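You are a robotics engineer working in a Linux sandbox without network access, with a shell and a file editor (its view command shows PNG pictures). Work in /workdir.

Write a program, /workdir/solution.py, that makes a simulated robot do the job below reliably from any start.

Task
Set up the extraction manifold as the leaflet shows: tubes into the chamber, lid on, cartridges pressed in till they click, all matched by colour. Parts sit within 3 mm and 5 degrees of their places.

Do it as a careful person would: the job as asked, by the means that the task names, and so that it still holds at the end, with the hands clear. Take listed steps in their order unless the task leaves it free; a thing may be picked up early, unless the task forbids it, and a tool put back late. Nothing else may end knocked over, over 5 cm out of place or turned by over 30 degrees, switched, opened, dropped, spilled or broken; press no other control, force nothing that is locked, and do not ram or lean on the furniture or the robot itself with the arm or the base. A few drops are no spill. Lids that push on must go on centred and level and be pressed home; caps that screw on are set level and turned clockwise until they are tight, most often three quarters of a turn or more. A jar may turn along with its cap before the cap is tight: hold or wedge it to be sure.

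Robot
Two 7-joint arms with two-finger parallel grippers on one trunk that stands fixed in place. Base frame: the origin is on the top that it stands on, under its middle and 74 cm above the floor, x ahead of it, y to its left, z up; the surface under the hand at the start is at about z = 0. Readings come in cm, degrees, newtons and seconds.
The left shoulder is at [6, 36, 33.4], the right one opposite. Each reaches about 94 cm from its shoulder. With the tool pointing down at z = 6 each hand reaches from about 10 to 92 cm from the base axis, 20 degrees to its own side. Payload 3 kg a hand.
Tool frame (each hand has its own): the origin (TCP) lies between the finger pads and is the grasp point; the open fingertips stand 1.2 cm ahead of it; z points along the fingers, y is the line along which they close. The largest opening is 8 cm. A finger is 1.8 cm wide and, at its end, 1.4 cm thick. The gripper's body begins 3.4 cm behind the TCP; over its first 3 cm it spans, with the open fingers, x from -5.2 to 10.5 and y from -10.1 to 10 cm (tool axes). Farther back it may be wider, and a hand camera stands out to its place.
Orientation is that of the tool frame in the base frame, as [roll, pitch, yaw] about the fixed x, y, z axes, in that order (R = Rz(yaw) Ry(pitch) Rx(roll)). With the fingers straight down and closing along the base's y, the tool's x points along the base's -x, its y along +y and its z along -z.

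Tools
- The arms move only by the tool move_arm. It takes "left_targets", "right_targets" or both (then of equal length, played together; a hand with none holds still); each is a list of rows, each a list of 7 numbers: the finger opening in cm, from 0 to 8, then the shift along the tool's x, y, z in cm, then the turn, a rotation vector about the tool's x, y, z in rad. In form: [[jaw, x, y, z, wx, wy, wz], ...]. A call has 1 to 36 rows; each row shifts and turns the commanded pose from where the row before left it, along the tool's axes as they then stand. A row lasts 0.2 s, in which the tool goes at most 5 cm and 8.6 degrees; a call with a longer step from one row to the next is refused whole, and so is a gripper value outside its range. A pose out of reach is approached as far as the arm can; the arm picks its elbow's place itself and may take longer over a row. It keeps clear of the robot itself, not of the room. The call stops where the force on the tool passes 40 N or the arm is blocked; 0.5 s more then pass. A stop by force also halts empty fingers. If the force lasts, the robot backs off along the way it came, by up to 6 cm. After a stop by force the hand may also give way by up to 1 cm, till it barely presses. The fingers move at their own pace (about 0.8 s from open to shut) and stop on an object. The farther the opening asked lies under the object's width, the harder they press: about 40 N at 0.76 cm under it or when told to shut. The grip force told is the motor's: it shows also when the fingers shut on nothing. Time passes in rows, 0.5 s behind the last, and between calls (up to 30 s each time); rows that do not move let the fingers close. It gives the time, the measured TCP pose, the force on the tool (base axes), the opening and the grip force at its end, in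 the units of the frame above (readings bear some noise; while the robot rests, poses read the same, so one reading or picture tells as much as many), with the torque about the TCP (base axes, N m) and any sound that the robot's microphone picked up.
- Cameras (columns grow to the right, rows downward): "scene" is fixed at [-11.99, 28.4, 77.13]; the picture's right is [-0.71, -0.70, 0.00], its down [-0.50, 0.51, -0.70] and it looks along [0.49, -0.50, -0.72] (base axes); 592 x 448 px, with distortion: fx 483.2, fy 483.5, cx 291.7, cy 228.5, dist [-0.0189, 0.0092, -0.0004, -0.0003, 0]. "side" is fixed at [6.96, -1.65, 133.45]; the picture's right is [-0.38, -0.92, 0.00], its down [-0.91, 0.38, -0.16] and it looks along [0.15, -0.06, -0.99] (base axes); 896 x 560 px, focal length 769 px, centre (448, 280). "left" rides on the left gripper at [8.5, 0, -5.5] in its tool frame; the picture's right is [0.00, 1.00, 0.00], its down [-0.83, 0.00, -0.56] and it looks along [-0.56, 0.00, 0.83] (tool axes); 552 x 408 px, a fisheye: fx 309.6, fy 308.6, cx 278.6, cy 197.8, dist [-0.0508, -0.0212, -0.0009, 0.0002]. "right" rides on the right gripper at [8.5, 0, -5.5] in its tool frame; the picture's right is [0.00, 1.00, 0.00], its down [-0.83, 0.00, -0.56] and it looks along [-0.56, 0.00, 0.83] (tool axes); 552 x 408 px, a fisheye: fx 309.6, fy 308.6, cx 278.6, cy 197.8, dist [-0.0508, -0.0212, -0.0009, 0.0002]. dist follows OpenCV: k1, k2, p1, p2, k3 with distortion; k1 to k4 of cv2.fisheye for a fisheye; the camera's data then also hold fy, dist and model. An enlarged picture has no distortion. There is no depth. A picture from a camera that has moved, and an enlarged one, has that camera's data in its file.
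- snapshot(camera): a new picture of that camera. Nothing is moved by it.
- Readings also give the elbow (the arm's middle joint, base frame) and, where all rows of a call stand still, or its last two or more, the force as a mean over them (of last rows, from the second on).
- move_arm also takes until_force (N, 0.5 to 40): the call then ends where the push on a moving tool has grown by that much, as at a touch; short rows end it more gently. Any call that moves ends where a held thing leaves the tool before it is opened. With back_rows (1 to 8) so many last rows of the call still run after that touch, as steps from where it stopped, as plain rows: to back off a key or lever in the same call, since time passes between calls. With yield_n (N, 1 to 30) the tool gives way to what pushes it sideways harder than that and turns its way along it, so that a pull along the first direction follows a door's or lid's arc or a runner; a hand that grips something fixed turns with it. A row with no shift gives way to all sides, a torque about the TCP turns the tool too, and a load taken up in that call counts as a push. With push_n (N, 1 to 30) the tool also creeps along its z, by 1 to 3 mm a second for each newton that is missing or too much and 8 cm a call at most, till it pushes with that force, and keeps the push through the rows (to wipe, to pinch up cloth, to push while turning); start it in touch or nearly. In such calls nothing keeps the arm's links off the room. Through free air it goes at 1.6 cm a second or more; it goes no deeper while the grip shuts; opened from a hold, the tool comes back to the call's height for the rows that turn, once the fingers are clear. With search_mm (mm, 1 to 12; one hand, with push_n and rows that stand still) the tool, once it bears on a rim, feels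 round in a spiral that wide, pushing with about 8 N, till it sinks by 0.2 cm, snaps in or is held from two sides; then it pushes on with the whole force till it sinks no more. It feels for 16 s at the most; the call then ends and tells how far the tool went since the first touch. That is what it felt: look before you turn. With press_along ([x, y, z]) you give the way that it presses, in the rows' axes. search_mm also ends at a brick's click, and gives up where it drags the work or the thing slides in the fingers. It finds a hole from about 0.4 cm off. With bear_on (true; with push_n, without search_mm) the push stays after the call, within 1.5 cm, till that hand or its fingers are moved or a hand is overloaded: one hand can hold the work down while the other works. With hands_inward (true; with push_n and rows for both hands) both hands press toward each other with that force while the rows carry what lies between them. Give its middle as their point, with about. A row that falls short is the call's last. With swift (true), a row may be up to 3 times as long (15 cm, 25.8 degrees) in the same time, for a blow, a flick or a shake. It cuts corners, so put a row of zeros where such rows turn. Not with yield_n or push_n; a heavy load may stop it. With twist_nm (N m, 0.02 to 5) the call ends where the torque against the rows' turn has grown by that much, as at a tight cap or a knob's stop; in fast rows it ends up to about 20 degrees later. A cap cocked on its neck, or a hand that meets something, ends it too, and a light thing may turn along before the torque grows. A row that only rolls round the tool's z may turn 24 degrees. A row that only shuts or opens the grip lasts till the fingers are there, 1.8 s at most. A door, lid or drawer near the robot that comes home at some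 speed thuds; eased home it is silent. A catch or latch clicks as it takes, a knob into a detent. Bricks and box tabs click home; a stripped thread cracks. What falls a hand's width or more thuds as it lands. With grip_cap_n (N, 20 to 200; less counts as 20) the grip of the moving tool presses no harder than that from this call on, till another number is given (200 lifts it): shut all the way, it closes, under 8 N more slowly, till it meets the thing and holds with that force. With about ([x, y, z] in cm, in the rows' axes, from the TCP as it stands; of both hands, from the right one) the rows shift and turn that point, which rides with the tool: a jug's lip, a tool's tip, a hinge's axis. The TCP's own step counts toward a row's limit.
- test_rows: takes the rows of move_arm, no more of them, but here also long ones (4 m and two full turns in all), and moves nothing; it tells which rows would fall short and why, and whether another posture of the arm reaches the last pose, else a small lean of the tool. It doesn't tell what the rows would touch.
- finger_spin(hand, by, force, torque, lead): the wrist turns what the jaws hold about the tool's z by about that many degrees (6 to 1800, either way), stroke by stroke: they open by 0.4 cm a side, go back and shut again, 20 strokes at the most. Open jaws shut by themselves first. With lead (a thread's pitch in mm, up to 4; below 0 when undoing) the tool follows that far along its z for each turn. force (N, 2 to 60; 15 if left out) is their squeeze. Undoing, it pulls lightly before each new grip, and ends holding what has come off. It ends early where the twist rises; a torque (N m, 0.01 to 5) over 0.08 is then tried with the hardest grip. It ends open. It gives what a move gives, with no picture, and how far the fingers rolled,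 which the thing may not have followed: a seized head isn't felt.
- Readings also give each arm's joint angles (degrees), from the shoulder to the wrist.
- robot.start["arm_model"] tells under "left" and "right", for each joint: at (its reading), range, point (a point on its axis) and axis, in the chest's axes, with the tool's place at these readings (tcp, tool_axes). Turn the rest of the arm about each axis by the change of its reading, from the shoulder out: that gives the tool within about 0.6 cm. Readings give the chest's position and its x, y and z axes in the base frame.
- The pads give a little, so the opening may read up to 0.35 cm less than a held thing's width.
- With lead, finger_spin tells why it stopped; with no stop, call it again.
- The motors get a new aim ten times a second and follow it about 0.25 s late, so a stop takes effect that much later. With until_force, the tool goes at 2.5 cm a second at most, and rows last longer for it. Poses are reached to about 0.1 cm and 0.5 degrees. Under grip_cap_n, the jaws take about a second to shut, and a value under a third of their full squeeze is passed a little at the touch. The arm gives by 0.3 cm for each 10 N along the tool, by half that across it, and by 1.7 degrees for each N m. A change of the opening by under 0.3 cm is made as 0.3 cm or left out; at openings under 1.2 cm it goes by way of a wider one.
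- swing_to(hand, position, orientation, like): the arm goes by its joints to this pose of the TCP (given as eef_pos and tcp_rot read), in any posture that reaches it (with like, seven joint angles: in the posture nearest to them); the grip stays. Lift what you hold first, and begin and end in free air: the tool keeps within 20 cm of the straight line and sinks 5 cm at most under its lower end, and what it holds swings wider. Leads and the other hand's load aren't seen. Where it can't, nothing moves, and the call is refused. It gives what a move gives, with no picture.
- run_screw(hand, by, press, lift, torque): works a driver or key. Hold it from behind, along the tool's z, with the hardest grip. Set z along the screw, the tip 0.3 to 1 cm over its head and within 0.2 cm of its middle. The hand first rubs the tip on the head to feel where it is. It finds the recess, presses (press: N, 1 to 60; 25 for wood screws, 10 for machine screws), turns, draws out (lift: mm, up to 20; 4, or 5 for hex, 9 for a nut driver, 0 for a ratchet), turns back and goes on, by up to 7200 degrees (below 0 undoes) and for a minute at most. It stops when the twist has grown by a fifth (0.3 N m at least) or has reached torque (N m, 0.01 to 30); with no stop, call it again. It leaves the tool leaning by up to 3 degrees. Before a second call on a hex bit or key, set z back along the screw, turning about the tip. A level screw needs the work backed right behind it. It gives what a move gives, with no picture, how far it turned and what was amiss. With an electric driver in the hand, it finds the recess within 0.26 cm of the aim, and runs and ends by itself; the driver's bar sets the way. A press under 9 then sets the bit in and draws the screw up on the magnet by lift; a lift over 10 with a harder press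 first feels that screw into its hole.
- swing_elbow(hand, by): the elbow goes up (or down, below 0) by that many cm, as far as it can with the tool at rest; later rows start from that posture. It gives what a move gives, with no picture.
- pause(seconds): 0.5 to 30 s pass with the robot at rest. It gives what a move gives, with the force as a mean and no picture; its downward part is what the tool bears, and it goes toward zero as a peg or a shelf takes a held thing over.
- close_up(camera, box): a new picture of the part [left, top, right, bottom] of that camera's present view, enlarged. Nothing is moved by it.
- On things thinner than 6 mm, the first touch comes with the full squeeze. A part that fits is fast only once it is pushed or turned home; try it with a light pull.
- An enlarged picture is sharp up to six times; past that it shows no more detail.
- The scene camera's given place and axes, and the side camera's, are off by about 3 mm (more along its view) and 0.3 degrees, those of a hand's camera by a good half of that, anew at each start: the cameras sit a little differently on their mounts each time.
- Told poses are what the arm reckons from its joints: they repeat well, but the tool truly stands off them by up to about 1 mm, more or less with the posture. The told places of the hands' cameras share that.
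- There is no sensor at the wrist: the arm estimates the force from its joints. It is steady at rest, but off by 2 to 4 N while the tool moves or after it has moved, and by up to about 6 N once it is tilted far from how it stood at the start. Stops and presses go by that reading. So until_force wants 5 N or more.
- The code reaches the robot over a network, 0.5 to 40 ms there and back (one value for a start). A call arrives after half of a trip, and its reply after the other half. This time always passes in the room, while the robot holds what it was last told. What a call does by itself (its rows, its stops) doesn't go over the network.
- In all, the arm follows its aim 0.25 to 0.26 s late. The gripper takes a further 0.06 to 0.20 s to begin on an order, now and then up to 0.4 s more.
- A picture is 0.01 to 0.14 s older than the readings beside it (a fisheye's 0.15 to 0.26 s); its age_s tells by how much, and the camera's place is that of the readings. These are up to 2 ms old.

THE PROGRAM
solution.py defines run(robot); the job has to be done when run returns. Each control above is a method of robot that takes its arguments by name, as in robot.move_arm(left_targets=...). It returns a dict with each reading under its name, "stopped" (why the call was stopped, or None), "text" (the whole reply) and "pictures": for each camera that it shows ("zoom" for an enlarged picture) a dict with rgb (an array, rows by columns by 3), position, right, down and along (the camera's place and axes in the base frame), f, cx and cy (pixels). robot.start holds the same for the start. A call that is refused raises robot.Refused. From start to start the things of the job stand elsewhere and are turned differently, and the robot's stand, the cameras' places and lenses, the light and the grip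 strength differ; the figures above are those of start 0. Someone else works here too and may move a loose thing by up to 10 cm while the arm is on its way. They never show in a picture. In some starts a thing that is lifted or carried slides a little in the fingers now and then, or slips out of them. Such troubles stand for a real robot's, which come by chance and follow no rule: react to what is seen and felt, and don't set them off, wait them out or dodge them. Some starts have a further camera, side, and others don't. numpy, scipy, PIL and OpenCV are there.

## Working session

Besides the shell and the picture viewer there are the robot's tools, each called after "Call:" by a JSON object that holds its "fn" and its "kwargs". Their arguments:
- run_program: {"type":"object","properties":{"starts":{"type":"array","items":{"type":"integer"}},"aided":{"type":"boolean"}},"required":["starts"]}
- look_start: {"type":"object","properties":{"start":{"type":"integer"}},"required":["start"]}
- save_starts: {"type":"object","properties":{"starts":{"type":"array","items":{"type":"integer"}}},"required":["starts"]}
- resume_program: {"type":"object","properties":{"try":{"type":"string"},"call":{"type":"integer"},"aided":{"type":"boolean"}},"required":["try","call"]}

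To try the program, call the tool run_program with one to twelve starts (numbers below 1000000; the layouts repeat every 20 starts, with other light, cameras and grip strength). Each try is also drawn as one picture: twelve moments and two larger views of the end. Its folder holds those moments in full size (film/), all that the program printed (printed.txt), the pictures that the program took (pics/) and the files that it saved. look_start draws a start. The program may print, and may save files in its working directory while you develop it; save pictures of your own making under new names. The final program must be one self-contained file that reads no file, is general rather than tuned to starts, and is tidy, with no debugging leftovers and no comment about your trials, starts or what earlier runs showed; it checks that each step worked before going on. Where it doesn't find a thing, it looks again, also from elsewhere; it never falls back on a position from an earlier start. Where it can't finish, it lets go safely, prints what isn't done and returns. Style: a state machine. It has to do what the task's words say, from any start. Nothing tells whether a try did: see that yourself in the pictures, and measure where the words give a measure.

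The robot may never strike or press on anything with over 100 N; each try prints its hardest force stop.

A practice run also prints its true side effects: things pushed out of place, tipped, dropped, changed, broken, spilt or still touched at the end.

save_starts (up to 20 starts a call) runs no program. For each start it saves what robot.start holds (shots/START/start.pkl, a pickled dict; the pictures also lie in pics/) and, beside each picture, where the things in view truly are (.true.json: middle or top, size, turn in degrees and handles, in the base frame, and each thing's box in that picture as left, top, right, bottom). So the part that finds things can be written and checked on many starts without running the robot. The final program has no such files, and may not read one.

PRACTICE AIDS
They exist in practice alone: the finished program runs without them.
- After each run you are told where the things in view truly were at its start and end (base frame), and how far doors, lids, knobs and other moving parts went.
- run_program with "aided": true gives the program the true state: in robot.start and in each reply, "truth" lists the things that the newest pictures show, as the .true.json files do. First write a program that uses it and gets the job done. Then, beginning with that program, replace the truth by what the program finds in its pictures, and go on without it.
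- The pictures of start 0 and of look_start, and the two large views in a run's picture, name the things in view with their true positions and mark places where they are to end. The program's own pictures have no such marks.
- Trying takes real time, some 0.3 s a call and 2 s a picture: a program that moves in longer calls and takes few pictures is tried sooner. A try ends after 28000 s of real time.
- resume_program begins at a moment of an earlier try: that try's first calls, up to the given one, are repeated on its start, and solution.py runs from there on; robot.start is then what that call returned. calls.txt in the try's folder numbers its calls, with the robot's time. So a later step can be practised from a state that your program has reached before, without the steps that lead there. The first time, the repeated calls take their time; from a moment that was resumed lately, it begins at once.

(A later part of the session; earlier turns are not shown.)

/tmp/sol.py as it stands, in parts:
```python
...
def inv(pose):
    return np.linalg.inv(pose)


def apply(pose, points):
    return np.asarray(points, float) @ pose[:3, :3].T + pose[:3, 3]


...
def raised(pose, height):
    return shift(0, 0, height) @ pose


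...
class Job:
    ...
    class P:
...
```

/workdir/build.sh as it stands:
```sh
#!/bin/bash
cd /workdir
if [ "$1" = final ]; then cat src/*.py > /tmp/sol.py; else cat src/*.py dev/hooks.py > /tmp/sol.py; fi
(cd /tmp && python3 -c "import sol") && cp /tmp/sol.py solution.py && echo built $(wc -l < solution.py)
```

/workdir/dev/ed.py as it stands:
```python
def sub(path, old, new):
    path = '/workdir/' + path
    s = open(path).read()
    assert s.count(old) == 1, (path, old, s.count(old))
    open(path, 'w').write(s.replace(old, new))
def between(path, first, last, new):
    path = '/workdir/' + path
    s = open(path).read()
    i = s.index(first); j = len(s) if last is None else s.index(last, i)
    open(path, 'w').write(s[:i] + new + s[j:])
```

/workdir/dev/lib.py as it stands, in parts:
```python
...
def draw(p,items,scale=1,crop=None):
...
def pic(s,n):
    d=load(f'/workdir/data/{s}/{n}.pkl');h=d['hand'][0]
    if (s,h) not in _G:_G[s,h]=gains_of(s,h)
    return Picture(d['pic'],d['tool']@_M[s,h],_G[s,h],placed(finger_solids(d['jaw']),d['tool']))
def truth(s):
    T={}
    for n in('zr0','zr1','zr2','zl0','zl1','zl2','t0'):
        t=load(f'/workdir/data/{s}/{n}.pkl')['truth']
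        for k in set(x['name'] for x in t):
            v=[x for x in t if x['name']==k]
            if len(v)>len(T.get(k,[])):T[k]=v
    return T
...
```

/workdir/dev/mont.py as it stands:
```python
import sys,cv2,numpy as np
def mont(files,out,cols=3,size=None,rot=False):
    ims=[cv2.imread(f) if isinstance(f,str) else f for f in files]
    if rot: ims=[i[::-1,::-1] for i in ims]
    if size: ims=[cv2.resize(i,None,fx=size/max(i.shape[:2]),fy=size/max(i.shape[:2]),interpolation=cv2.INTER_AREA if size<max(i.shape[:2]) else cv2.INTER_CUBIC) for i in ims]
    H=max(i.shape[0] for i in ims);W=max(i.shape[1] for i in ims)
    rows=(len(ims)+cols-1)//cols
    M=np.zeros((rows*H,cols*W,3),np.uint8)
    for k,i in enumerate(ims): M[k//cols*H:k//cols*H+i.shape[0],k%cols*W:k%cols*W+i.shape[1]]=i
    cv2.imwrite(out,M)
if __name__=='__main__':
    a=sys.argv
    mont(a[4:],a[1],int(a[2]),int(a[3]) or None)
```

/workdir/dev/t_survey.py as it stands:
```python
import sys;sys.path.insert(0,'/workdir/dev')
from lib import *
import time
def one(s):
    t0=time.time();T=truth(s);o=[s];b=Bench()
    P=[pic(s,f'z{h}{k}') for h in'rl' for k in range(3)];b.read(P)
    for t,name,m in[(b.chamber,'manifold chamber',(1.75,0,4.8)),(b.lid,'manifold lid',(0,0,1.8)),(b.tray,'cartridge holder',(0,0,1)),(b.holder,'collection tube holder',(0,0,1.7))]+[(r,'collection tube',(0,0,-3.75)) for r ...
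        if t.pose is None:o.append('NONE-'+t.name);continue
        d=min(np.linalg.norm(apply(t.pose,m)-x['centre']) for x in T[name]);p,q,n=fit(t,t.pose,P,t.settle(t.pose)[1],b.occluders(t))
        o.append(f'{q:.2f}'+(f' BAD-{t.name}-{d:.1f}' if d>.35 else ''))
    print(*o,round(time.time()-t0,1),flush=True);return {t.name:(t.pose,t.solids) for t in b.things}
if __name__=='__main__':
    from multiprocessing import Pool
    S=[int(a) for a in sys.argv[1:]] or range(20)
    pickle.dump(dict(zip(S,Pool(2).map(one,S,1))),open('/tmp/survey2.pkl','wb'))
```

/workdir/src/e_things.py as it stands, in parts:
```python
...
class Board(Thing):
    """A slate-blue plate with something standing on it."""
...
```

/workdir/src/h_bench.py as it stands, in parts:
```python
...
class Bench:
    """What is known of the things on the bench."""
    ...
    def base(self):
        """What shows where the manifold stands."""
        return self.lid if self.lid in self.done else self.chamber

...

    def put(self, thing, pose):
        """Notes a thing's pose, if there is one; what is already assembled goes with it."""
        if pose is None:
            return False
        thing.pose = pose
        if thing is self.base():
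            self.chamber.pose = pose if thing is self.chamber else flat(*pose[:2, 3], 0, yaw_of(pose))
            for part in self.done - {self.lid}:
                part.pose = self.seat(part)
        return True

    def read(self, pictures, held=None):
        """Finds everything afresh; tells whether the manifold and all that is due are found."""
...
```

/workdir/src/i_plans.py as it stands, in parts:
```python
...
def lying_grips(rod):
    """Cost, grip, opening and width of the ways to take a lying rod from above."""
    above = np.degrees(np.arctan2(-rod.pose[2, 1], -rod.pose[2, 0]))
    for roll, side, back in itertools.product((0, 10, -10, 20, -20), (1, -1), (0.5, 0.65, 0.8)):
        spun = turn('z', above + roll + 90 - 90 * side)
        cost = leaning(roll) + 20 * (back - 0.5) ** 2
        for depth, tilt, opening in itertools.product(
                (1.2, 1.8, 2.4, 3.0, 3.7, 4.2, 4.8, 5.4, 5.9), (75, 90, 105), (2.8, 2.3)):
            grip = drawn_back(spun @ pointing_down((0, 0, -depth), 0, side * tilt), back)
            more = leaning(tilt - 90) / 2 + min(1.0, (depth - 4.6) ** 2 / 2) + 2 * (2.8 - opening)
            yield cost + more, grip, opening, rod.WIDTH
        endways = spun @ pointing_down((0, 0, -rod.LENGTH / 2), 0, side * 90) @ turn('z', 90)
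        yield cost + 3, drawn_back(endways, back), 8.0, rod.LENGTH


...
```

View /tmp/a.png

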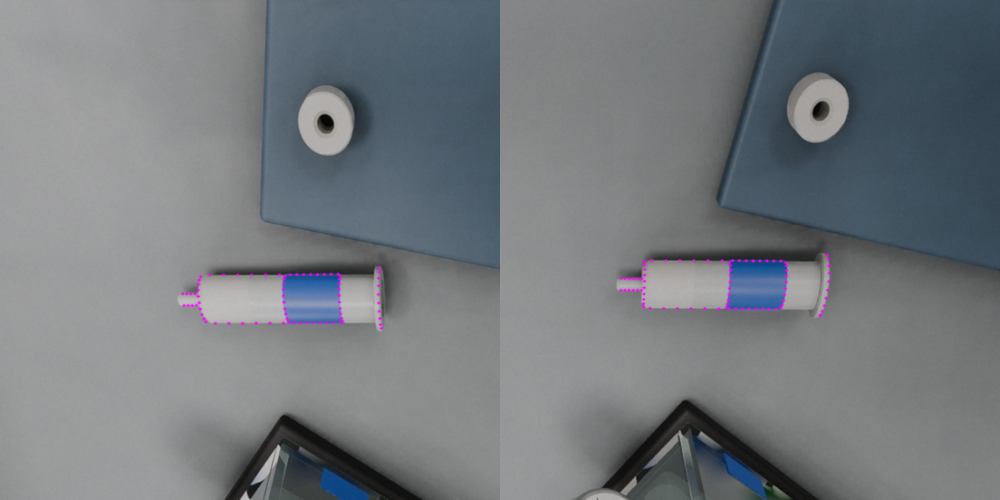

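```bash
cd /workdir && export OMP_NUM_THREADS=1 OPENBLAS_NUM_THREADS=1 && python3 - <<'EOF'
exec(open('dev/ed.py').read())
sub('src/h_bench.py', '''        thing.pose = pose
        if thing is self.base():
''', '''        if isinstance(thing, Rod) and pose[2, 2] < 0.7:
            lowest = apply(pose, thing.skin)[:, 2].min()
            pose = raised(pose, max(0.0, (Board.TOP if lowest > 0.45 else 0) - lowest))
        thing.pose = pose
        if thing is self.base():
''')
sub('src/i_plans.py', "itertools.product((0, 10, -10, 20, -20), (1, -1), (0.5, 0.65, 0.8))", "itertools.product(range(-30, 31, 10), (1, -1), (0.5, 0.65, 0.8))")
EOF
time python3 dev/t_survey.py && time python3 dev/t_plan.py && ./build.sh
```

```text
1 0.76 0.81 0.61 0.71 BAD-tube holder-0.5 0.66 0.56 0.68 0.57 0.64 0.66 0.68 0.65 9.9
0 0.77 0.93 0.73 0.72 0.65 0.66 0.68 0.65 0.75 0.77 0.77 0.80 11.8
2 0.74 0.95 0.78 0.74 0.67 0.70 0.72 0.76 0.82 0.77 0.77 0.90 14.7
3 0.77 0.96 0.74 0.79 0.72 0.77 0.70 0.79 0.88 0.76 0.78 0.94 14.7
4 0.81 0.94 0.78 0.76 0.70 0.71 0.75 0.72 0.73 0.72 0.82 0.83 11.6
5 0.77 0.93 0.75 0.80 0.65 0.65 0.73 0.73 0.76 0.74 0.83 0.83 11.2
6 0.70 0.85 0.70 0.69 0.56 0.70 0.63 0.66 0.71 0.87 0.74 0.73 12.9
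7 0.73 0.89 0.53 0.58 0.73 0.76 0.80 0.81 0.70 0.70 0.88 0.74 13.7
8 0.79 0.91 0.76 0.72 0.60 0.63 0.69 0.70 0.73 0.73 0.80 0.72 10.2
9 0.71 0.87 0.65 0.68 0.57 0.56 0.65 0.60 0.68 0.87 0.72 0.73 12.4
10 0.75 0.93 0.75 0.74 0.66 0.70 0.68 0.77 0.70 0.86 0.82 0.75 7.5
11 0.75 0.82 0.83 0.65 0.74 0.70 0.77 0.75 0.76 0.73 0.74 0.67 11.8
12 0.75 0.89 0.66 0.76 0.66 0.69 0.73 0.68 0.71 0.69 0.73 0.72 10.5
13 0.63 0.82 0.59 0.51 0.60 0.61 0.62 0.64 0.64 0.64 0.74 0.68 12.1
14 0.73 0.93 0.60 0.65 0.62 0.64 0.75 0.69 0.70 0.69 0.75 0.71 12.0
16 0.79 0.97 0.90 0.74 0.77 0.76 0.82 0.79 0.86 0.81 0.86 0.73 12.0
15 0.72 0.86 0.59 0.71 0.64 0.65 0.69 0.62 0.70 0.73 0.78 0.86 16.8
17 0.76 0.95 0.73 0.76 0.60 0.67 0.66 0.71 0.74 0.66 0.77 0.79 BAD-red cartridge-0.5 11.4
18 0.80 0.95 0.74 0.74 0.76 0.73 0.69 0.75 0.84 0.91 0.79 0.84 12.0
19 0.70 0.87 0.69 0.71 0.64 0.60 0.68 0.65 0.75 0.72 0.77 0.89 12.5
0 7
1 7
2 bC:l90/d4.8/b0.80/o2.8/r7=3.8 rC:l90/d5.9/b0.65/o2.8/r1=8.0 14
3 rC:l90/d5.4/b0.50/o2.8/r4=2.8 bC:l90/d1.2/b0.65/o2.3/r2/REGRIP=12.0 ->(34,-6) bC:l90/d4.8/b0.65/o2.8/r0=1.5 25
5 rC:l75/d5.2/b0.63/o2.8/r5=4.7 11
4 yC:l135/d3.6/b0.65/o8.0/r9/REGRIP=13.4 ->(38,20) yC:r90/d4.8/b0.65/o2.8/r0=2.1 rC:l135/d3.6/b0.65/o8.0/r3/REGRIP=15.4 ->(38,-32) rC:r75/d5.2/b0.63/o2.8/r15=4.1 26
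7 yC:r-105/d6.1/b0.77/o2.8/r18=5.7 11
8 bT:r0=4.1 6
6 gC:r90/d5.4/b0.65/o2.8/r17=3.5 rC:r105/d4.4/b0.63/o2.8/r27=4.7 yC:l75/d4.6/b0.77/o2.8/r10=9.1 29
9 gC:l90/d5.4/b0.65/o2.8/r4=3.9 12
11 bT:l0=4.2 9
10 gC:r75/d1.0/b0.63/o2.8/r18/REGRIP=10.2 ->(42,-42) gC:r90/d4.8/b0.65/o2.8/r0=2.6 14
13 8
12 rC:l90/d4.8/b0.65/o2.8/r3=4.2 14
14 lL:l0=5.5 9
15 yC:l90/d5.9/b0.65/o2.8/r1=4.2 rC:l75/d5.7/b0.63/o2.8/r4=5.2 19
16 bC:l-90/d1.2/b0.65/o2.8/r2/REGRIP=9.7 ->(38,-32) bC:r90/d4.8/b0.65/o2.8/r0=4.0 18
17 rC:r75/d5.3/b0.48/o2.8/r33=3.0 13
18 bC:l90/d1.8/b0.65/o2.8/r1/REGRIP=9.7 ->(42,28) gC:r-105/d5.6/b0.63/o2.8/r19=2.3 bC:l90/d4.8/b0.65/o2.8/r0=2.3 rC:r75/d5.7/b0.77/o2.3/r13=11.8 34
19 rT:r0=4.1 rC:l90/d4.8/b0.65/o2.8/r4=2.6 bC:r135/d3.6/b0.80/o8.0/r10/REGRIP=14.7 ->(38,-26) bC:l90/d4.8/b0.65/o2.8/r0=2.1 25
built 1908
real	2m5.600s
user	3m59.008s
sys	0m1.625s

real	2m35.383s
user	5m7.876s
sys	0m0.108s
```

```bash
cd /workdir && export OMP_NUM_THREADS=1 OPENBLAS_NUM_THREADS=1 && python3 - <<'EOF'
exec(open('dev/ed.py').read())
sub('src/h_bench.py', '''            lowest = apply(pose, thing.skin)[:, 2].min()
            pose = raised(pose, max(0.0, (Board.TOP if lowest > 0.45 else 0) - lowest))
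''', '''            pose = raised(pose, np.clip(self.sunk(apply(pose, thing.skin)), 0, 0.35))
''')
sub('src/h_bench.py', '''    def put(self, thing, pose):
''', '''    def sunk(self, points):
        """How deep points seem to lie in the bench or in a board."""
        ground = np.zeros(len(points))
        for board in (self.tray, self.holder):
            if board.pose is not None:
                beyond = np.abs(apply(inv(board.pose), points)[:, :2]) - board.HALF
                ground[beyond.max(1) < -0.4] = board.TOP
        return (ground - points[:, 2]).max()

    def put(self, thing, pose):
''')
EOF
cp /tmp/survey2.pkl /tmp/survey_all.pkl; python3 dev/t_survey.py 17 6; cp /tmp/survey_all.pkl /tmp/survey2.pkl; ./build.sh
```

```text
17 0.76 0.95 0.73 0.76 0.60 0.67 0.66 0.71 0.74 0.66 0.77 0.79 BAD-red cartridge-0.5 12.2
6 0.70 0.85 0.70 0.69 0.56 0.70 0.63 0.66 0.71 0.87 0.74 0.73 13.1
built 1916
```

```bash
cd /workdir && export OMP_NUM_THREADS=1 OPENBLAS_NUM_THREADS=1 && cat > /tmp/t17.py <<'EOF'
exec(open('/workdir/dev/lib.py').read())
s=17;T=truth(s);b=Bench();P=[pic(s,f'z{h}{k}') for h in'rl' for k in range(3)];b.read(P)
t=b.cartridges[3];print(t.pose,apply(t.pose,(0,0,-3.65)));print([x for x in T['extraction cartridge'] if x['tilt']>10])
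ims=[draw(p,[(t,t.pose)],1,400) for p in P[:3]]
cv2.imwrite('/tmp/a.png',np.hstack([cv2.resize(i,(400,400)) for i in ims]))
EOF
python3 /tmp/t17.py
```

```text
[[ -0.066   0.983   0.169  35.262]
 [  0.294   0.181  -0.938 -40.614]
 [ -0.953  -0.012  -0.301   0.954]
 [  0.      0.      0.      1.   ]] [ 34.645 -37.189   2.053]
[{'name': 'extraction cartridge', 'centre': [34.7, -37.3, 1.6], 'size': [2.1, 2.1, 7.3], 'yaw': -103.0, 'tilt': 99, 'foot_top_z': [-0.1, 3.3]}]
```

View /tmp/a.png

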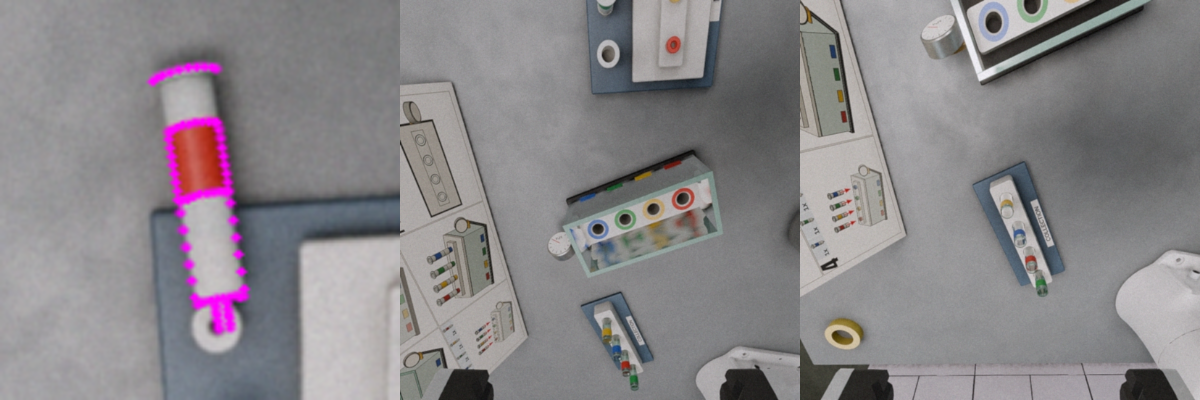

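Call:
{"fn": "run_program", "kwargs": {"starts": [3,6,11,8,10,1,9,12], "aided": true}}

```text
start 3: the program ran to its end; ended at 1851 s after 970 calls; force stops 0; side effects: none; picture: runs/024_start3/film.png
truly, at the start (base frame, cm): manifold chamber middle [25.6, 4.9, 4.8], turned -151.0 degrees; collection tube middle [25.1, 36.1, 4.6], turned -75.0 degrees; collection tube middle [26.2, 31.8, 4.6], turned -75.0 degrees; collection tube middle [27.4, 27.6, 4.6], turned -75.0 degrees; collection tube middle [28.6, 23.4, 4.6], turned -75.0 degrees; manifold lid middle [22.8, -21.9, 2.6], turned -86.0 degrees; extraction cartridge middle [29.4, -8.4, 0.9], turned 85.0 degrees; extraction cartridge middle [29.5, -19.2, 4.7], turned -86.0 degrees; extraction cartridge middle [29.8, -23.6, 4.7], turned -86.0 degrees; extraction cartridge middle [31.7, -30.2, 1.6], turned -95.0 degrees; manifold leaflet middle [54.2, 16.4, 13.3], turned -81.0 degrees; label tape roll middle [59.0, 54.0, 1.0], turned -90.0 degrees; collection tube holder middle [26.8, 29.7, 1.7], turned -75.0 degrees
truly, at the end (base frame, cm): manifold chamber middle [25.6, 4.9, 4.8], turned -151.0 degrees; collection tube middle [25.4, 4.8, 4.8], turned -76.0 degrees; collection tube middle [32.4, 8.6, 4.8], turned -1.0 degrees; collection tube middle [21.9, 2.9, 4.8], turned -138.0 degrees; collection tube middle [28.9, 6.7, 4.8], turned -76.0 degrees; manifold lid middle [28.3, 6.4, 11.1], turned -151.0 degrees; extraction cartridge middle [29.3, -7.0, 0.9], turned -83.0 degrees; extraction cartridge middle [38.1, 44.0, 0.9], turned 116.0 degrees; extraction cartridge middle [29.9, 7.2, 15.8], turned -113.0 degrees; extraction cartridge middle [33.4, 9.2, 15.9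], turned -99.0 degrees
align: the green cartridge slipped out of the fingers
insert: the yellow cartridge is not seen in the fingers
align: the yellow cartridge is not seen in the fingers
align: the yellow cartridge is not seen in the fingers
align: the yellow cartridge is not seen in the fingers
inspect: the yellow cartridge is not where it was
insert: the green cartridge does not go in
align: the green cartridge is not seen in the fingers
inspect: the green cartridge is not where it was
align: the lid is not where it was
check: the red cartridge does not sit in its place
check: the red cartridge does not sit in its place
insert: the green cartridge is not seen in the fingers
align: the green cartridge is not seen in the fingers
align: the green cartridge is not seen in the fingers
align: the green cartridge is not seen in the fingers
Not done: blue cartridge, green cartridge.

start 6: the program ran to its end; ended at 795 s after 438 calls; force stops 0; side effects: none; picture: runs/024_start6/film.png
truly, at the start (base frame, cm): manifold chamber middle [30.2, -1.0, 4.8], turned 124.0 degrees; collection tube middle [29.8, 32.2, 4.6], turned -77.0 degrees; collection tube middle [30.8, 27.9, 4.6], turned -77.0 degrees; collection tube middle [31.8, 23.6, 4.6], turned -77.0 degrees; collection tube middle [32.7, 19.3, 4.6], turned -77.0 degrees; manifold lid middle [24.1, -25.6, 2.6], turned -88.0 degrees; extraction cartridge middle [31.3, -18.9, 4.7], turned -90.0 degrees; extraction cartridge middle [33.7, -21.6, 1.4], turned -63.0 degrees; extraction cartridge middle [34.5, -28.5, 1.2], turned -25.0 degrees; extraction cartridge middle [32.2, -37.0, 1.2], turned -121.0 degrees; manifold leaflet middle [53.1, 5.7, 13.3], turned -87.0 degrees; lens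 wipe box middle [59.0, -51.0, 3.5], turned -97.0 degrees; collection tube holder middle [31.3, 25.7, 1.7], turned -77.0 degrees
truly, at the end (base frame, cm): manifold chamber middle [30.3, -0.9, 4.8], turned 124.0 degrees; collection tube middle [30.2, -0.7, 4.8], turned -73.0 degrees; collection tube middle [34.6, -7.3, 4.8], turned -132.0 degrees; collection tube middle [27.8, 2.6, 4.8], turned -12.0 degrees; collection tube middle [32.3, -4.0, 4.8], turned -88.0 degrees; manifold lid middle [31.2, -2.3, 10.8], turned 124.0 degrees; extraction cartridge middle [27.9, 2.6, 15.4], turned -78.0 degrees; extraction cartridge middle [30.1, -0.7, 15.4], turned 168.0 degrees; extraction cartridge middle [32.2, -3.8, 15.4], turned 131.0 degrees; extraction cartridge middle [34.6, -7.3, 15.4], turned -157.0 degrees
The manifold is set up.

start 11: the program ran to its end; ended at 468 s after 246 calls; force stops 0; side effects: none; picture: runs/024_start11/film.png
truly, at the start (base frame, cm): manifold chamber middle [22.5, -8.8, 4.8], turned -160.0 degrees; collection tube middle [23.4, 17.9, 4.6], turned -94.0 degrees; collection tube middle [23.2, 13.5, 4.6], turned -94.0 degrees; collection tube middle [22.9, 9.2, 4.6], turned -94.0 degrees; collection tube middle [22.6, 4.8, 4.6], turned -94.0 degrees; manifold lid middle [24.9, -37.9, 2.6], turned -99.0 degrees; extraction cartridge middle [32.7, -32.5, 4.7], turned -99.0 degrees; extraction cartridge middle [32.0, -36.8, 4.7], turned -99.0 degrees; extraction cartridge middle [31.3, -41.1, 4.7], turned -99.0 degrees; extraction cartridge middle [30.6, -45.5, 4.7], turned -99.0 degrees; manifold leaflet middle [57.7, -16.1, 13.3], turned -90.0 degrees; cartridge holder middle [26.5, -38.1, 1.0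], turned -99.0 degrees; lens wipe box middle [59.0, -61.0, 3.5], turned -97.0 degrees
truly, at the end (base frame, cm): manifold chamber middle [22.5, -8.8, 4.8], turned -160.0 degrees; collection tube middle [22.2, -8.9, 4.8], turned 137.0 degrees; collection tube middle [29.8, -6.2, 4.8], turned -117.0 degrees; collection tube middle [18.5, -10.3, 4.8], turned -57.0 degrees; collection tube middle [26.0, -7.5, 4.8], turned -89.0 degrees; manifold lid middle [24.9, -37.9, 2.6], turned -99.0 degrees; extraction cartridge middle [32.7, -32.5, 4.7], turned -99.0 degrees; extraction cartridge middle [32.0, -36.8, 4.7], turned -99.0 degrees; extraction cartridge middle [31.3, -41.1, 4.7], turned -99.0 degrees; extraction cartridge middle [30.6, -45.5, 4.7], turned -99.0 degrees
inspect: the left hand does not get where it is needed
inspect: the left hand does not get where it is needed
inspect: the left hand does not get where it is needed
inspect: the left hand does not get where it is needed
inspect: the left hand does not get where it is needed
inspect: the left hand does not get where it is needed
inspect: the left hand does not get where it is needed
inspect: the left hand does not get where it is needed
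Not done: lid, blue cartridge, green cartridge, yellow cartridge, red cartridge.

start 8: the program ran to its end; ended at 588 s after 378 calls; force stops 0; side effects: none; picture: runs/024_start8/film.png
truly, at the start (base frame, cm): manifold chamber middle [32.2, 3.8, 4.8], turned 162.0 degrees; collection tube middle [34.4, 29.9, 4.6], turned -116.0 degrees; collection tube middle [32.5, 25.9, 4.6], turned -116.0 degrees; collection tube middle [30.6, 22.0, 4.6], turned -116.0 degrees; collection tube middle [28.7, 18.0, 4.6], turned -116.0 degrees; manifold lid middle [28.1, -20.5, 2.6], turned -86.0 degrees; extraction cartridge middle [34.4, -13.4, 4.7], turned -86.0 degrees; extraction cartridge middle [34.7, -17.8, 4.7], turned -86.0 degrees; extraction cartridge middle [35.0, -22.2, 4.7], turned -86.0 degrees; extraction cartridge middle [35.4, -26.6, 4.7], turned -86.0 degrees; manifold leaflet middle [58.0, -2.3, 13.3], turned -97.0 degrees; cartridge holder middle [29.7, -20.4, 1.0], turned -86.0 degrees; lens wipe box middle [64.0, -46.0, 3.5], turned -97.0 degrees; label tape roll middle [64.0, 54.0, 1.0], turned -90.0 degrees
truly, at the end (base frame, cm): manifold chamber middle [32.2, 3.8, 4.8], turned 162.0 degrees; collection tube middle [32.0, 3.9, 4.8], turned -89.0 degrees; collection tube middle [39.6, 1.4, 4.8], turned -133.0 degrees; collection tube middle [28.2, 5.1, 4.8], turned -150.0 degrees; collection tube middle [35.8, 2.6, 4.8], turned -118.0 degrees; manifold lid middle [33.8, 3.3, 10.8], turned 162.0 degrees; extraction cartridge middle [28.1, 5.1, 15.4], turned -100.0 degrees; extraction cartridge middle [31.9, 3.9, 15.4], turned -140.0 degrees; extraction cartridge middle [35.7, 2.7, 15.4], turned -69.0 degrees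; extraction cartridge middle [39.3, 1.4, 15.4], turned -57.0 degrees
The manifold is set up.

start 10: the program ran to its end; ended at 682 s after 407 calls; force stops 0; side effects: none; picture: runs/024_start10/film.png
truly, at the start (base frame, cm): manifold chamber middle [34.3, -4.5, 4.8], turned 88.0 degrees; collection tube middle [29.3, 28.8, 4.6], turned -54.0 degrees; collection tube middle [31.9, 25.2, 4.6], turned -54.0 degrees; collection tube middle [34.5, 21.7, 4.6], turned -54.0 degrees; collection tube middle [37.0, 18.1, 4.6], turned -54.0 degrees; manifold lid middle [27.6, -29.9, 2.6], turned -89.0 degrees; extraction cartridge middle [34.3, -23.2, 4.7], turned -89.0 degrees; extraction cartridge middle [35.9, -29.6, 1.5], turned -66.0 degrees; extraction cartridge middle [34.4, -32.0, 4.7], turned -89.0 degrees; extraction cartridge middle [34.5, -36.4, 4.7], turned -89.0 degrees; manifold leaflet middle [59.9, -9.7, 13.3], turned -98.0 degrees; collection tube holder middle [33.2, 23.4, 1.7], turned -54.0 degrees; lens wipe box middle [64.0, -56.0, 3.5], turned -97.0 degrees; cartridge holder middle [29.2, -29.9, 1.0], turned -89.0 degrees
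truly, at the end (base frame, cm): manifold chamber middle [34.3, -4.5, 4.8], turned 88.0 degrees; collection tube middle [34.3, -4.3, 4.8], turned -103.0 degrees; collection tube middle [34.0, -12.3, 4.8], turned 37.0 degrees; collection tube middle [34.6, -0.3, 4.8], turned 64.0 degrees; collection tube middle [34.2, -8.2, 4.8], turned -42.0 degrees; manifold lid middle [34.2, -6.2, 10.8], turned 88.0 degrees; extraction cartridge middle [34.5, -0.2, 15.4], turned -85.0 degrees; extraction cartridge middle [34.3, -4.2, 15.4], turned -25.0 degrees; extraction cartridge middle [34.1, -8.2, 15.4], turned -70.0 degrees; extraction cartridge middle [34.0, -12.3, 15.4], turned -85.0 degrees
The manifold is set up.

start 1: the program ran to its end; ended at 600 s after 368 calls; force stops 0; side effects: none; picture: runs/024_start1/film.png
truly, at the start (base frame, cm): manifold chamber middle [28.7, 9.1, 4.8], turned 60.0 degrees; collection tube middle [35.4, 41.7, 4.6], turned -94.0 degrees; collection tube middle [35.1, 37.3, 4.6], turned -94.0 degrees; collection tube middle [34.8, 32.9, 4.6], turned -94.0 degrees; collection tube middle [34.5, 28.5, 4.6], turned -94.0 degrees; manifold lid middle [27.9, -18.9, 2.6], turned -87.0 degrees; extraction cartridge middle [34.4, -11.9, 4.7], turned -87.0 degrees; extraction cartridge middle [34.6, -16.3, 4.7], turned -87.0 degrees; extraction cartridge middle [34.8, -20.7, 4.7], turned -87.0 degrees; extraction cartridge middle [35.1, -25.1, 4.7], turned -87.0 degrees; manifold leaflet middle [57.8, 12.1, 13.3], turned -101.0 degrees; collection tube holder middle [34.9, 35.1, 1.7], turned -94.0 degrees; lens wipe box middle [64.0, -41.0, 3.5], turned -97.0 degrees; label tape roll middle [64.0, 59.0, 1.0],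 turned -90.0 degrees; cartridge holder middle [29.5, -18.8, 1.0], turned -87.0 degrees
truly, at the end (base frame, cm): manifold chamber middle [28.7, 9.1, 4.8], turned 60.0 degrees; collection tube middle [28.8, 9.3, 4.8], turned -154.0 degrees; collection tube middle [24.7, 2.4, 4.8], turned -36.0 degrees; collection tube middle [30.8, 12.7, 4.8], turned -79.0 degrees; collection tube middle [26.8, 5.8, 4.8], turned -19.0 degrees; manifold lid middle [27.7, 7.6, 10.8], turned 60.0 degrees; extraction cartridge middle [30.8, 12.8, 15.4], turned -86.0 degrees; extraction cartridge middle [28.8, 9.3, 15.4], turned -83.0 degrees; extraction cartridge middle [26.7, 5.9, 15.4], turned -98.0 degrees; extraction cartridge middle [24.7, 2.4, 15.4], turned -57.0 degrees
The manifold is set up.

start 9: the program ran to its end; ended at 660 s after 411 calls; force stops 0; side effects: none; picture: runs/024_start9/film.png
truly, at the start (base frame, cm): manifold chamber middle [29.7, -5.2, 4.8], turned -23.0 degrees; collection tube middle [32.3, 23.0, 4.6], turned -118.0 degrees; collection tube middle [30.2, 19.1, 4.6], turned -118.0 degrees; collection tube middle [28.1, 15.2, 4.6], turned -118.0 degrees; collection tube middle [26.1, 11.4, 4.6], turned -118.0 degrees; manifold lid middle [23.3, -28.8, 2.6], turned -72.0 degrees; extraction cartridge middle [27.8, -20.5, 4.7], turned -72.0 degrees; extraction cartridge middle [29.9, -22.3, 1.6], turned 88.0 degrees; extraction cartridge middle [30.5, -28.8, 4.7], turned -72.0 degrees; extraction cartridge middle [31.9, -33.0, 4.7], turned -72.0 degrees; manifold leaflet middle [54.7, -13.6, 13.3], turned -94.0 degrees; lens wipe box middle [59.0, -56.0, 3.5], turned -97.0 degrees; cartridge holder middle [24.9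, -28.3, 1.0], turned -72.0 degrees; collection tube holder middle [29.2, 17.2, 1.7], turned -118.0 degrees
truly, at the end (base frame, cm): manifold chamber middle [29.7, -5.2, 4.8], turned -23.0 degrees; collection tube middle [29.9, -5.3, 4.8], turned -97.0 degrees; collection tube middle [22.6, -2.2, 4.8], turned -141.0 degrees; collection tube middle [33.6, -6.9, 4.8], turned -38.0 degrees; collection tube middle [26.2, -3.8, 4.8], turned -111.0 degrees; manifold lid middle [28.1, -4.5, 10.8], turned -23.0 degrees; extraction cartridge middle [33.6, -6.9, 15.4], turned -76.0 degrees; extraction cartridge middle [29.9, -5.3, 15.4], turned -129.0 degrees; extraction cartridge middle [26.3, -3.8, 15.4], turned -64.0 degrees; extraction cartridge middle [22.6, -2.2, 15.4], turned -46.0 degrees
The manifold is set up.

start 12: the program ran to its end; ended at 733 s after 427 calls; force stops 0; side effects: none; picture: runs/024_start12/film.png
truly, at the start (base frame, cm): manifold chamber middle [27.9, -0.1, 4.8], turned 50.0 degrees; collection tube middle [27.7, 32.8, 4.6], turned -113.0 degrees; collection tube middle [26.0, 28.8, 4.6], turned -113.0 degrees; collection tube middle [24.2, 24.7, 4.6], turned -113.0 degrees; collection tube middle [22.5, 20.7, 4.6], turned -113.0 degrees; manifold lid middle [23.7, -25.6, 2.6], turned -95.0 degrees; extraction cartridge middle [31.0, -19.5, 4.7], turned -95.0 degrees; extraction cartridge middle [30.6, -23.9, 4.7], turned -95.0 degrees; extraction cartridge middle [30.3, -28.3, 4.7], turned -95.0 degrees; extraction cartridge middle [36.2, -35.1, 0.9], turned 160.0 degrees; manifold leaflet middle [54.5, -2.8, 13.3], turned -98.0 degrees; label tape roll middle [59.0, 49.0, 1.0], turned -90.0 degrees
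truly, at the end (base frame, cm): manifold chamber middle [27.9, -0.1, 4.8], turned 50.0 degrees; collection tube middle [28.0, 0.2, 4.8], turned -153.0 degrees; collection tube middle [22.8, -6.0, 4.8], turned -92.0 degrees; collection tube middle [30.6, 3.1, 4.8], turned -171.0 degrees; collection tube middle [25.4, -3.0, 4.8], turned -93.0 degrees; manifold lid middle [26.7, -1.4, 10.8], turned 50.0 degrees; extraction cartridge middle [30.6, 3.1, 15.4], turned -78.0 degrees; extraction cartridge middle [28.0, 0.1, 15.4], turned -129.0 degrees; extraction cartridge middle [25.4, -3.0, 15.4], turned 177.0 degrees; extraction cartridge middle [22.8, -6.0, 15.4], turned 132.0 degrees
fetch: the left hand does not get where it is needed
insert: the lid is not where it was
The manifold is set up.
```

```bash
cd /workdir && python3 dev/sum.py 024
```

```text
## 024_start1
PREPARE SURVEY [short L15 0.3/0] SWING 
 yt#34: i [short L41 0.3/0] (r t0 d0.4 o3.2) f a n h-0.01 c 
 gt#69: i (l t20 d0.4 o3.2) f a n h-0.08 c 
 bt#106: i (r t0 d0.4 o3.2) f a n h-0.06 c 
 rt#142: i (r t0 d0.4 o3.2) f a n h0.01 c 
 l#178: i (l t-10 d-4.1 o6.6) f a n h-0.07 c 
 gc#215: i (l t-10 d1.4 o3.2) f a n snap c 
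 bc#249: i (r t10 d1.4 o3.2) f a n snap c 
 yc#285: i (r t10 d1.4 o3.2) f a n snap c 
 rc#326: i [short L430 0.3/0] SWING (l t0 d1.4 o3.2) f a n snap c FINISH SWING
 low: SUR.pads=0.88/106@0 INS.tube=0.72/87@22 FET.tube=0.7/125@24 ALI.tube=0.63/34@16 ALI.cham=0.53/74@37 CHE.cham=0.67/287@40 CHE.tube=0.61/89@21 INS.lid=0.87/233@42 FET.lid=0.89/354@44 ALI.lid=0.87/43@65 CHE.lid=0.89/161@66 INS.cart=0.76/136@50 FET.cart=0.74/68@51 ALI.cart=0.7/37@73 CHE.cart=0.7/129@58 | 366 real 665
## 024_start10
PREPARE SURVEY [short L15 0.3/0] 
 yt#33: i (l t10 d0.4 o3.2) f a n h-0.03 c 
 gt#69: i [short L86 0.3/0] SWING (r t0 d0.4 o3.2) f a n h-0.06 c 
 bt#105: i (r t0 d0.4 o3.2) f a n h-0.11 c 
 rt#141: i (r t0 d0.4 o3.2) f a n h-0.02 c 
 l#180: i (l t-10 d-4.1 o6.6) f a n h-0.06 c 
 bc#219: i (l t10 d1.4 o3.2) f a n snap c 
 yc#254: i (l t-10 d1.4 o3.2) f a n snap c 
 rc#291: i (l t10 d1.4 o3.2) f a n snap c 
 gc#332: i (r t75 d1.0 o2.8 R) f SET_DOWN 
 gc#355: i (r t90 d4.8 o2.8) f HAND_OVER a n snap c FINISH
 low: SUR.pads=0.96/116@0 INS.tube=0.74/88@22 FET.tube=0.71/43@23 ALI.tube=0.76/39@38 ALI.cham=0.54/138@8 CHE.cham=0.63/262@31 CHE.tube=0.52/76@21 INS.lid=0.93/250@46 FET.lid=0.94/376@48 ALI.lid=0.91/115@52 CHE.lid=0.92/239@53 INS.cart=0.54/81@84 FET.cart=0.4/97@101 ALI.cart=0.71/58@104 CHE.cart=0.78/149@109 INS.tray=0.5/14@94 HAN.cart=0.71/101@102 | 406 real 766
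## 024_start11
PREPARE SURVEY 
 yt#33: i (l t-10 d0.4 o3.2) f a n h-0.09 c 
 rt#69: i SWING (r t0 d0.4 o3.2) f a n h-0.05 c 
 gt#104: i (r t-10 d0.4 o3.2) f a n h-0.03 c 
 bt#137: i (l t0 d0.4 o3.2) f a n h-0.02 c 
 l#175: i [short L234 4.4/6] 
   L237 !! TROUBLE inspect the left hand does not get where it is needed
    RECOVER [short L241 0.4/1] SWING 
 l#182: i [short L249 4.9/7] 
   L252 !! TROUBLE inspect the left hand does not get where it is needed
    RECOVER SWING 
 l#190: i [short L265 4.7/6] 
   L268 !! TROUBLE inspect the left hand does not get where it is needed
    RECOVER [short L272 0.3/0] 
 l#198: i [short L279 5.7/8] 
   L282 !! TROUBLE inspect the left hand does not get where it is needed
    RECOVER 
 l#205: i [short L293 4.4/6] 
   L296 !! TROUBLE inspect the left hand does not get where it is needed
    RECOVER [short L301 0.3/0] SWING 
 l#214: i [short L309 6.3/9] 
   L312 !! TROUBLE inspect the left hand does not get where it is needed
    RECOVER [short L316 0.4/0] 
 l#221: i [short L323 5.4/8] 
   L326 !! TROUBLE inspect the left hand does not get where it is needed
    RECOVER SWING 
 l#230: i [short L339 4.7/6] 
   L342 !! TROUBLE inspect the left hand does not get where it is needed
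    GIVE_UP RECOVER [short L347 0.3/0] SWING FINISH
 low: SUR.pads=0.89/107@0 INS.tube=0.67/81@32 FET.tube=0.69/124@34 ALI.tube=0.73/37@39 ALI.cham=0.62/68@38 CHE.cham=0.67/275@41 CHE.tube=0.54/79@31 | 238 real 473
## 024_start12
PREPARE SURVEY SWING 
 yt#34: i (r t0 d0.4 o3.2) f a n h-0.01 c 
 gt#72: i (r t0 d0.4 o3.2) f a n h0.03 c 
 bt#105: i (r t0 d0.4 o3.2) f a n h0.00 c 
 rt#138: i (r t0 d0.4 o3.2) f a n h-0.04 c 
 l#171: i SWING (l t0 d-4.0 o6.6) f a n h-0.05 c 
 bc#211: i (l t0 d1.4 o3.2) f a n snap c 
 gc#245: i (l t0 d1.4 o3.2) f a n snap c 
 yc#283: i (l t0 d1.4 o3.2) f 
   L378 !! TROUBLE fetch the left hand does not get where it is needed
    RECOVER [short L383 0.3/0] SWING 
 yc#295: i (l t10 d1.4 o3.2) f a n snap c 
 rc#341: i (l t90 d4.8 o2.8) f HAND_OVER a n 
   L533 !! TROUBLE insert the lid is not where it was
    RECOVER SURVEY a n snap c FINISH
 low: SUR.pads=0.97/116@1 INS.tube=0.75/89@13 FET.tube=0.74/132@24 ALI.tube=0.68/35@18 ALI.cham=0.62/89@37 CHE.cham=0.65/271@29 CHE.tube=0.59/87@21 INS.lid=0.93/246@40 FET.lid=0.93/367@42 ALI.lid=0.89/84@73 CHE.lid=0.91/179@66 INS.cart=0.55/81@81 FET.cart=0.45/43@85 ALI.cart=0.65/51@62 CHE.cart=0.74/133@67 INS.tray=0.66/18@83 HAN.cart=0.68/92@88 | 426 real 939
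## 024_start3
PREPARE SURVEY SWING 
 yt#34: i [short L41 0.4/0] (r t0 d0.4 o3.2) f a n h-0.05 c 
 gt#69: i (r t0 d0.4 o3.2) f a n h-0.04 c 
 bt#104: i [short L139 2.1/4] (r t0 d0.4 o3.2) f [short L147 1.0/0] SWING a n h0.05 c 
 rt#143: i (r t0 d0.4 o3.2) f a n h-0.05 c 
 l#179: i (l t0 d-4.0 o6.6) f a n h-0.05 c 
 gc#213: i (l t10 d1.4 o3.2) f a [STOP L298] 
   L299 !! TROUBLE align the green cartridge slipped out of the fingers
    RECOVER SURVEY 
 yc#257: i (l t0 d1.4 o3.2) f a n a n 
   L433 !! TROUBLE insert the yellow cartridge is not seen in the fingers
    RECOVER SURVEY a 
   L461 !! TROUBLE align the yellow cartridge is not seen in the fingers
    RECOVER SURVEY a 
   L488 !! TROUBLE align the yellow cartridge is not seen in the fingers
    RECOVER SURVEY a 
   L520 !! TROUBLE align the yellow cartridge is not seen in the fingers
    RECOVER SURVEY a SET_DOWN 
 yc#390: i 
   L562 !! TROUBLE inspect the yellow cartridge is not where it was
    RECOVER SURVEY 
 yc#426: i (l t90 d4.8 o2.8) f HAND_OVER a n snap c 
 gc#479: i (l t90 d4.8 o2.8) f HAND_OVER a SWING n a n a n 
   L833 !! TROUBLE insert the green cartridge does not go in
    RECOVER SURVEY a 
   L871 !! TROUBLE align the green cartridge is not seen in the fingers
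    RECOVER SURVEY a SET_DOWN 
 gc#616: i 
   L911 !! TROUBLE inspect the green cartridge is not where it was
    RECOVER SWING SURVEY 
 rc#651: i (l t90 d5.9 o2.8) f HAND_OVER a n a 
   L1029 !! TROUBLE align the lid is not where it was
    RECOVER SURVEY a n snap c 
   L1080 !! TROUBLE check the red cartridge does not sit in its place
    RECOVER SURVEY 
 rc#762: i c 
   L1123 !! TROUBLE check the red cartridge does not sit in its place
    RECOVER SURVEY c 
 gc#807: i (r t-90 d1.2 o2.8 R) f SET_DOWN 
 gc#830: i (r t90 d4.8 o2.8) f HAND_OVER a n a n 
   L1308 !! TROUBLE insert the green cartridge is not seen in the fingers
    RECOVER SURVEY a 
   L1337 !! TROUBLE align the green cartridge is not seen in the fingers
    RECOVER SURVEY a 
   L1363 !! TROUBLE align the green cartridge is not seen in the fingers
    RECOVER SURVEY a 
   L1402 !! TROUBLE align the green cartridge is not seen in the fingers
    GIVE_UP RECOVER SET_DOWN FINISH
 low: SUR.pads=0.94/113@0 INS.tube=0.74/88@11 FET.tube=0.76/136@4 ALI.tube=0.7/36@36 ALI.cham=0.6/65@26 CHE.cham=0.65/287@27 CHE.tube=0.57/84@28 INS.lid=0.82/51@129 FET.lid=0.92/366@42 ALI.lid=0.16/16@160 CHE.lid=0.73/137@165 INS.cart=0.0/1@69 FET.cart=0.43/41@193 ALI.cart=0.52/39@67 INS.tray=0.0/0@98 HAN.cart=0.68/96@110 CHE.cart=0.79/152@171 | 968 real 2437
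## 024_start6
PREPARE SURVEY [short L14 0.3/0] 
 yt#33: i [short L39 0.3/0] SWING (r t-10 d0.4 o3.2) f a n h-0.04 c 
 gt#69: i (r t0 d0.4 o3.2) f a n h-0.07 c 
 bt#105: i (r t0 d0.4 o3.2) f a n h-0.05 c 
 rt#139: i (r t0 d0.4 o3.2) f a n h-0.00 c 
 l#174: i (l t0 d-4.0 o6.6) f a n h-0.03 c 
 bc#215: i (l t0 d1.4 o3.2) f a n snap c 
 gc#260: i [short L347 0.3/0] SWING (r t90 d4.8 o2.8) f HAND_OVER a SWING n snap c 
 rc#312: i (r t105 d5.0 o2.8) f HAND_OVER a n snap c 
 yc#373: i (l t90 d4.8 o2.3) f HAND_OVER a n snap c FINISH
 low: SUR.pads=0.95/114@0 INS.tube=0.74/88@11 FET.tube=0.72/130@13 ALI.tube=0.77/38@5 ALI.cham=0.64/94@35 CHE.cham=0.64/266@29 CHE.tube=0.56/82@21 INS.lid=0.9/238@40 FET.lid=0.91/359@42 ALI.lid=0.77/55@118 CHE.lid=0.82/181@60 INS.cart=0.0/0@68 FET.cart=0.38/36@72 ALI.cart=0.75/62@99 CHE.cart=0.7/133@83 INS.tray=0.53/18@87 HAN.cart=0.63/84@115 | 437 real 1000
## 024_start8
PREPARE SURVEY [short L15 0.3/0] SWING 
 yt#34: i [short L41 0.3/0] (r t0 d0.4 o3.2) f a n h-0.04 c 
 gt#73: i (r t0 d0.4 o3.2) f a n h-0.08 c 
 bt#110: i (r t0 d0.4 o3.2) f a n h0.22 c 
 rt#152: i (r t0 d0.4 o3.2) f a n h-0.01 c 
 l#186: i SWING (l t0 d-4.0 o6.6) f a n h-0.02 c 
 bc#221: i (l t0 d1.4 o3.2) f a n snap c 
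 gc#255: i (l t0 d1.4 o3.2) f a n snap c 
 yc#288: i (l t0 d1.4 o3.2) f a n snap c 
 rc#323: i (l t0 d1.4 o3.2) f a n a n snap c FINISH
 low: SUR.pads=0.97/117@1 INS.tube=0.52/62@13 FET.tube=0.53/95@15 ALI.tube=0.65/34@29 ALI.cham=0.47/50@30 CHE.cham=0.66/272@35 CHE.tube=0.56/81@23 INS.lid=0.93/57@90 FET.lid=0.93/123@47 ALI.lid=0.84/107@49 CHE.lid=0.85/147@78 INS.cart=0.76/54@89 FET.cart=0.77/73@63 ALI.cart=0.7/50@91 CHE.cart=0.71/136@70 | 376 real 700
## 024_start9
PREPARE SURVEY 
 yt#33: i SWING (r t0 d0.4 o3.2) f a n h-0.03 c 
 gt#72: i (r t0 d0.4 o3.2) f a n h-0.03 c 
 bt#110: i (r t0 d0.4 o3.2) f a n a n h0.01 c 
 rt#167: i (r t0 d0.4 o3.2) f a n h-0.05 c 
 l#207: i SWING (l t0 d-4.0 o6.6) f a n h-0.04 c 
 bc#249: i (l t0 d1.4 o3.2) f a n snap c 
 yc#286: i (l t0 d1.4 o3.2) f a n snap c 
 rc#324: i (l t0 d1.4 o3.2) f a n snap c 
 gc#358: i (l t90 d5.4 o2.8) f HAND_OVER a n snap c FINISH
 low: SUR.pads=0.97/117@1 INS.tube=0.62/75@13 FET.tube=0.61/109@15 ALI.tube=0.67/34@54 ALI.cham=0.57/80@55 CHE.cham=0.73/309@56 CHE.tube=0.6/87@23 INS.lid=0.94/248@58 FET.lid=0.95/374@60 ALI.lid=0.88/108@63 CHE.lid=0.91/115@112 INS.cart=0.57/84@96 FET.cart=0.37/35@100 ALI.cart=0.75/60@108 CHE.cart=0.82/157@113 INS.tray=0.78/55@97 HAN.cart=0.63/90@104 | 410 real 811
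```

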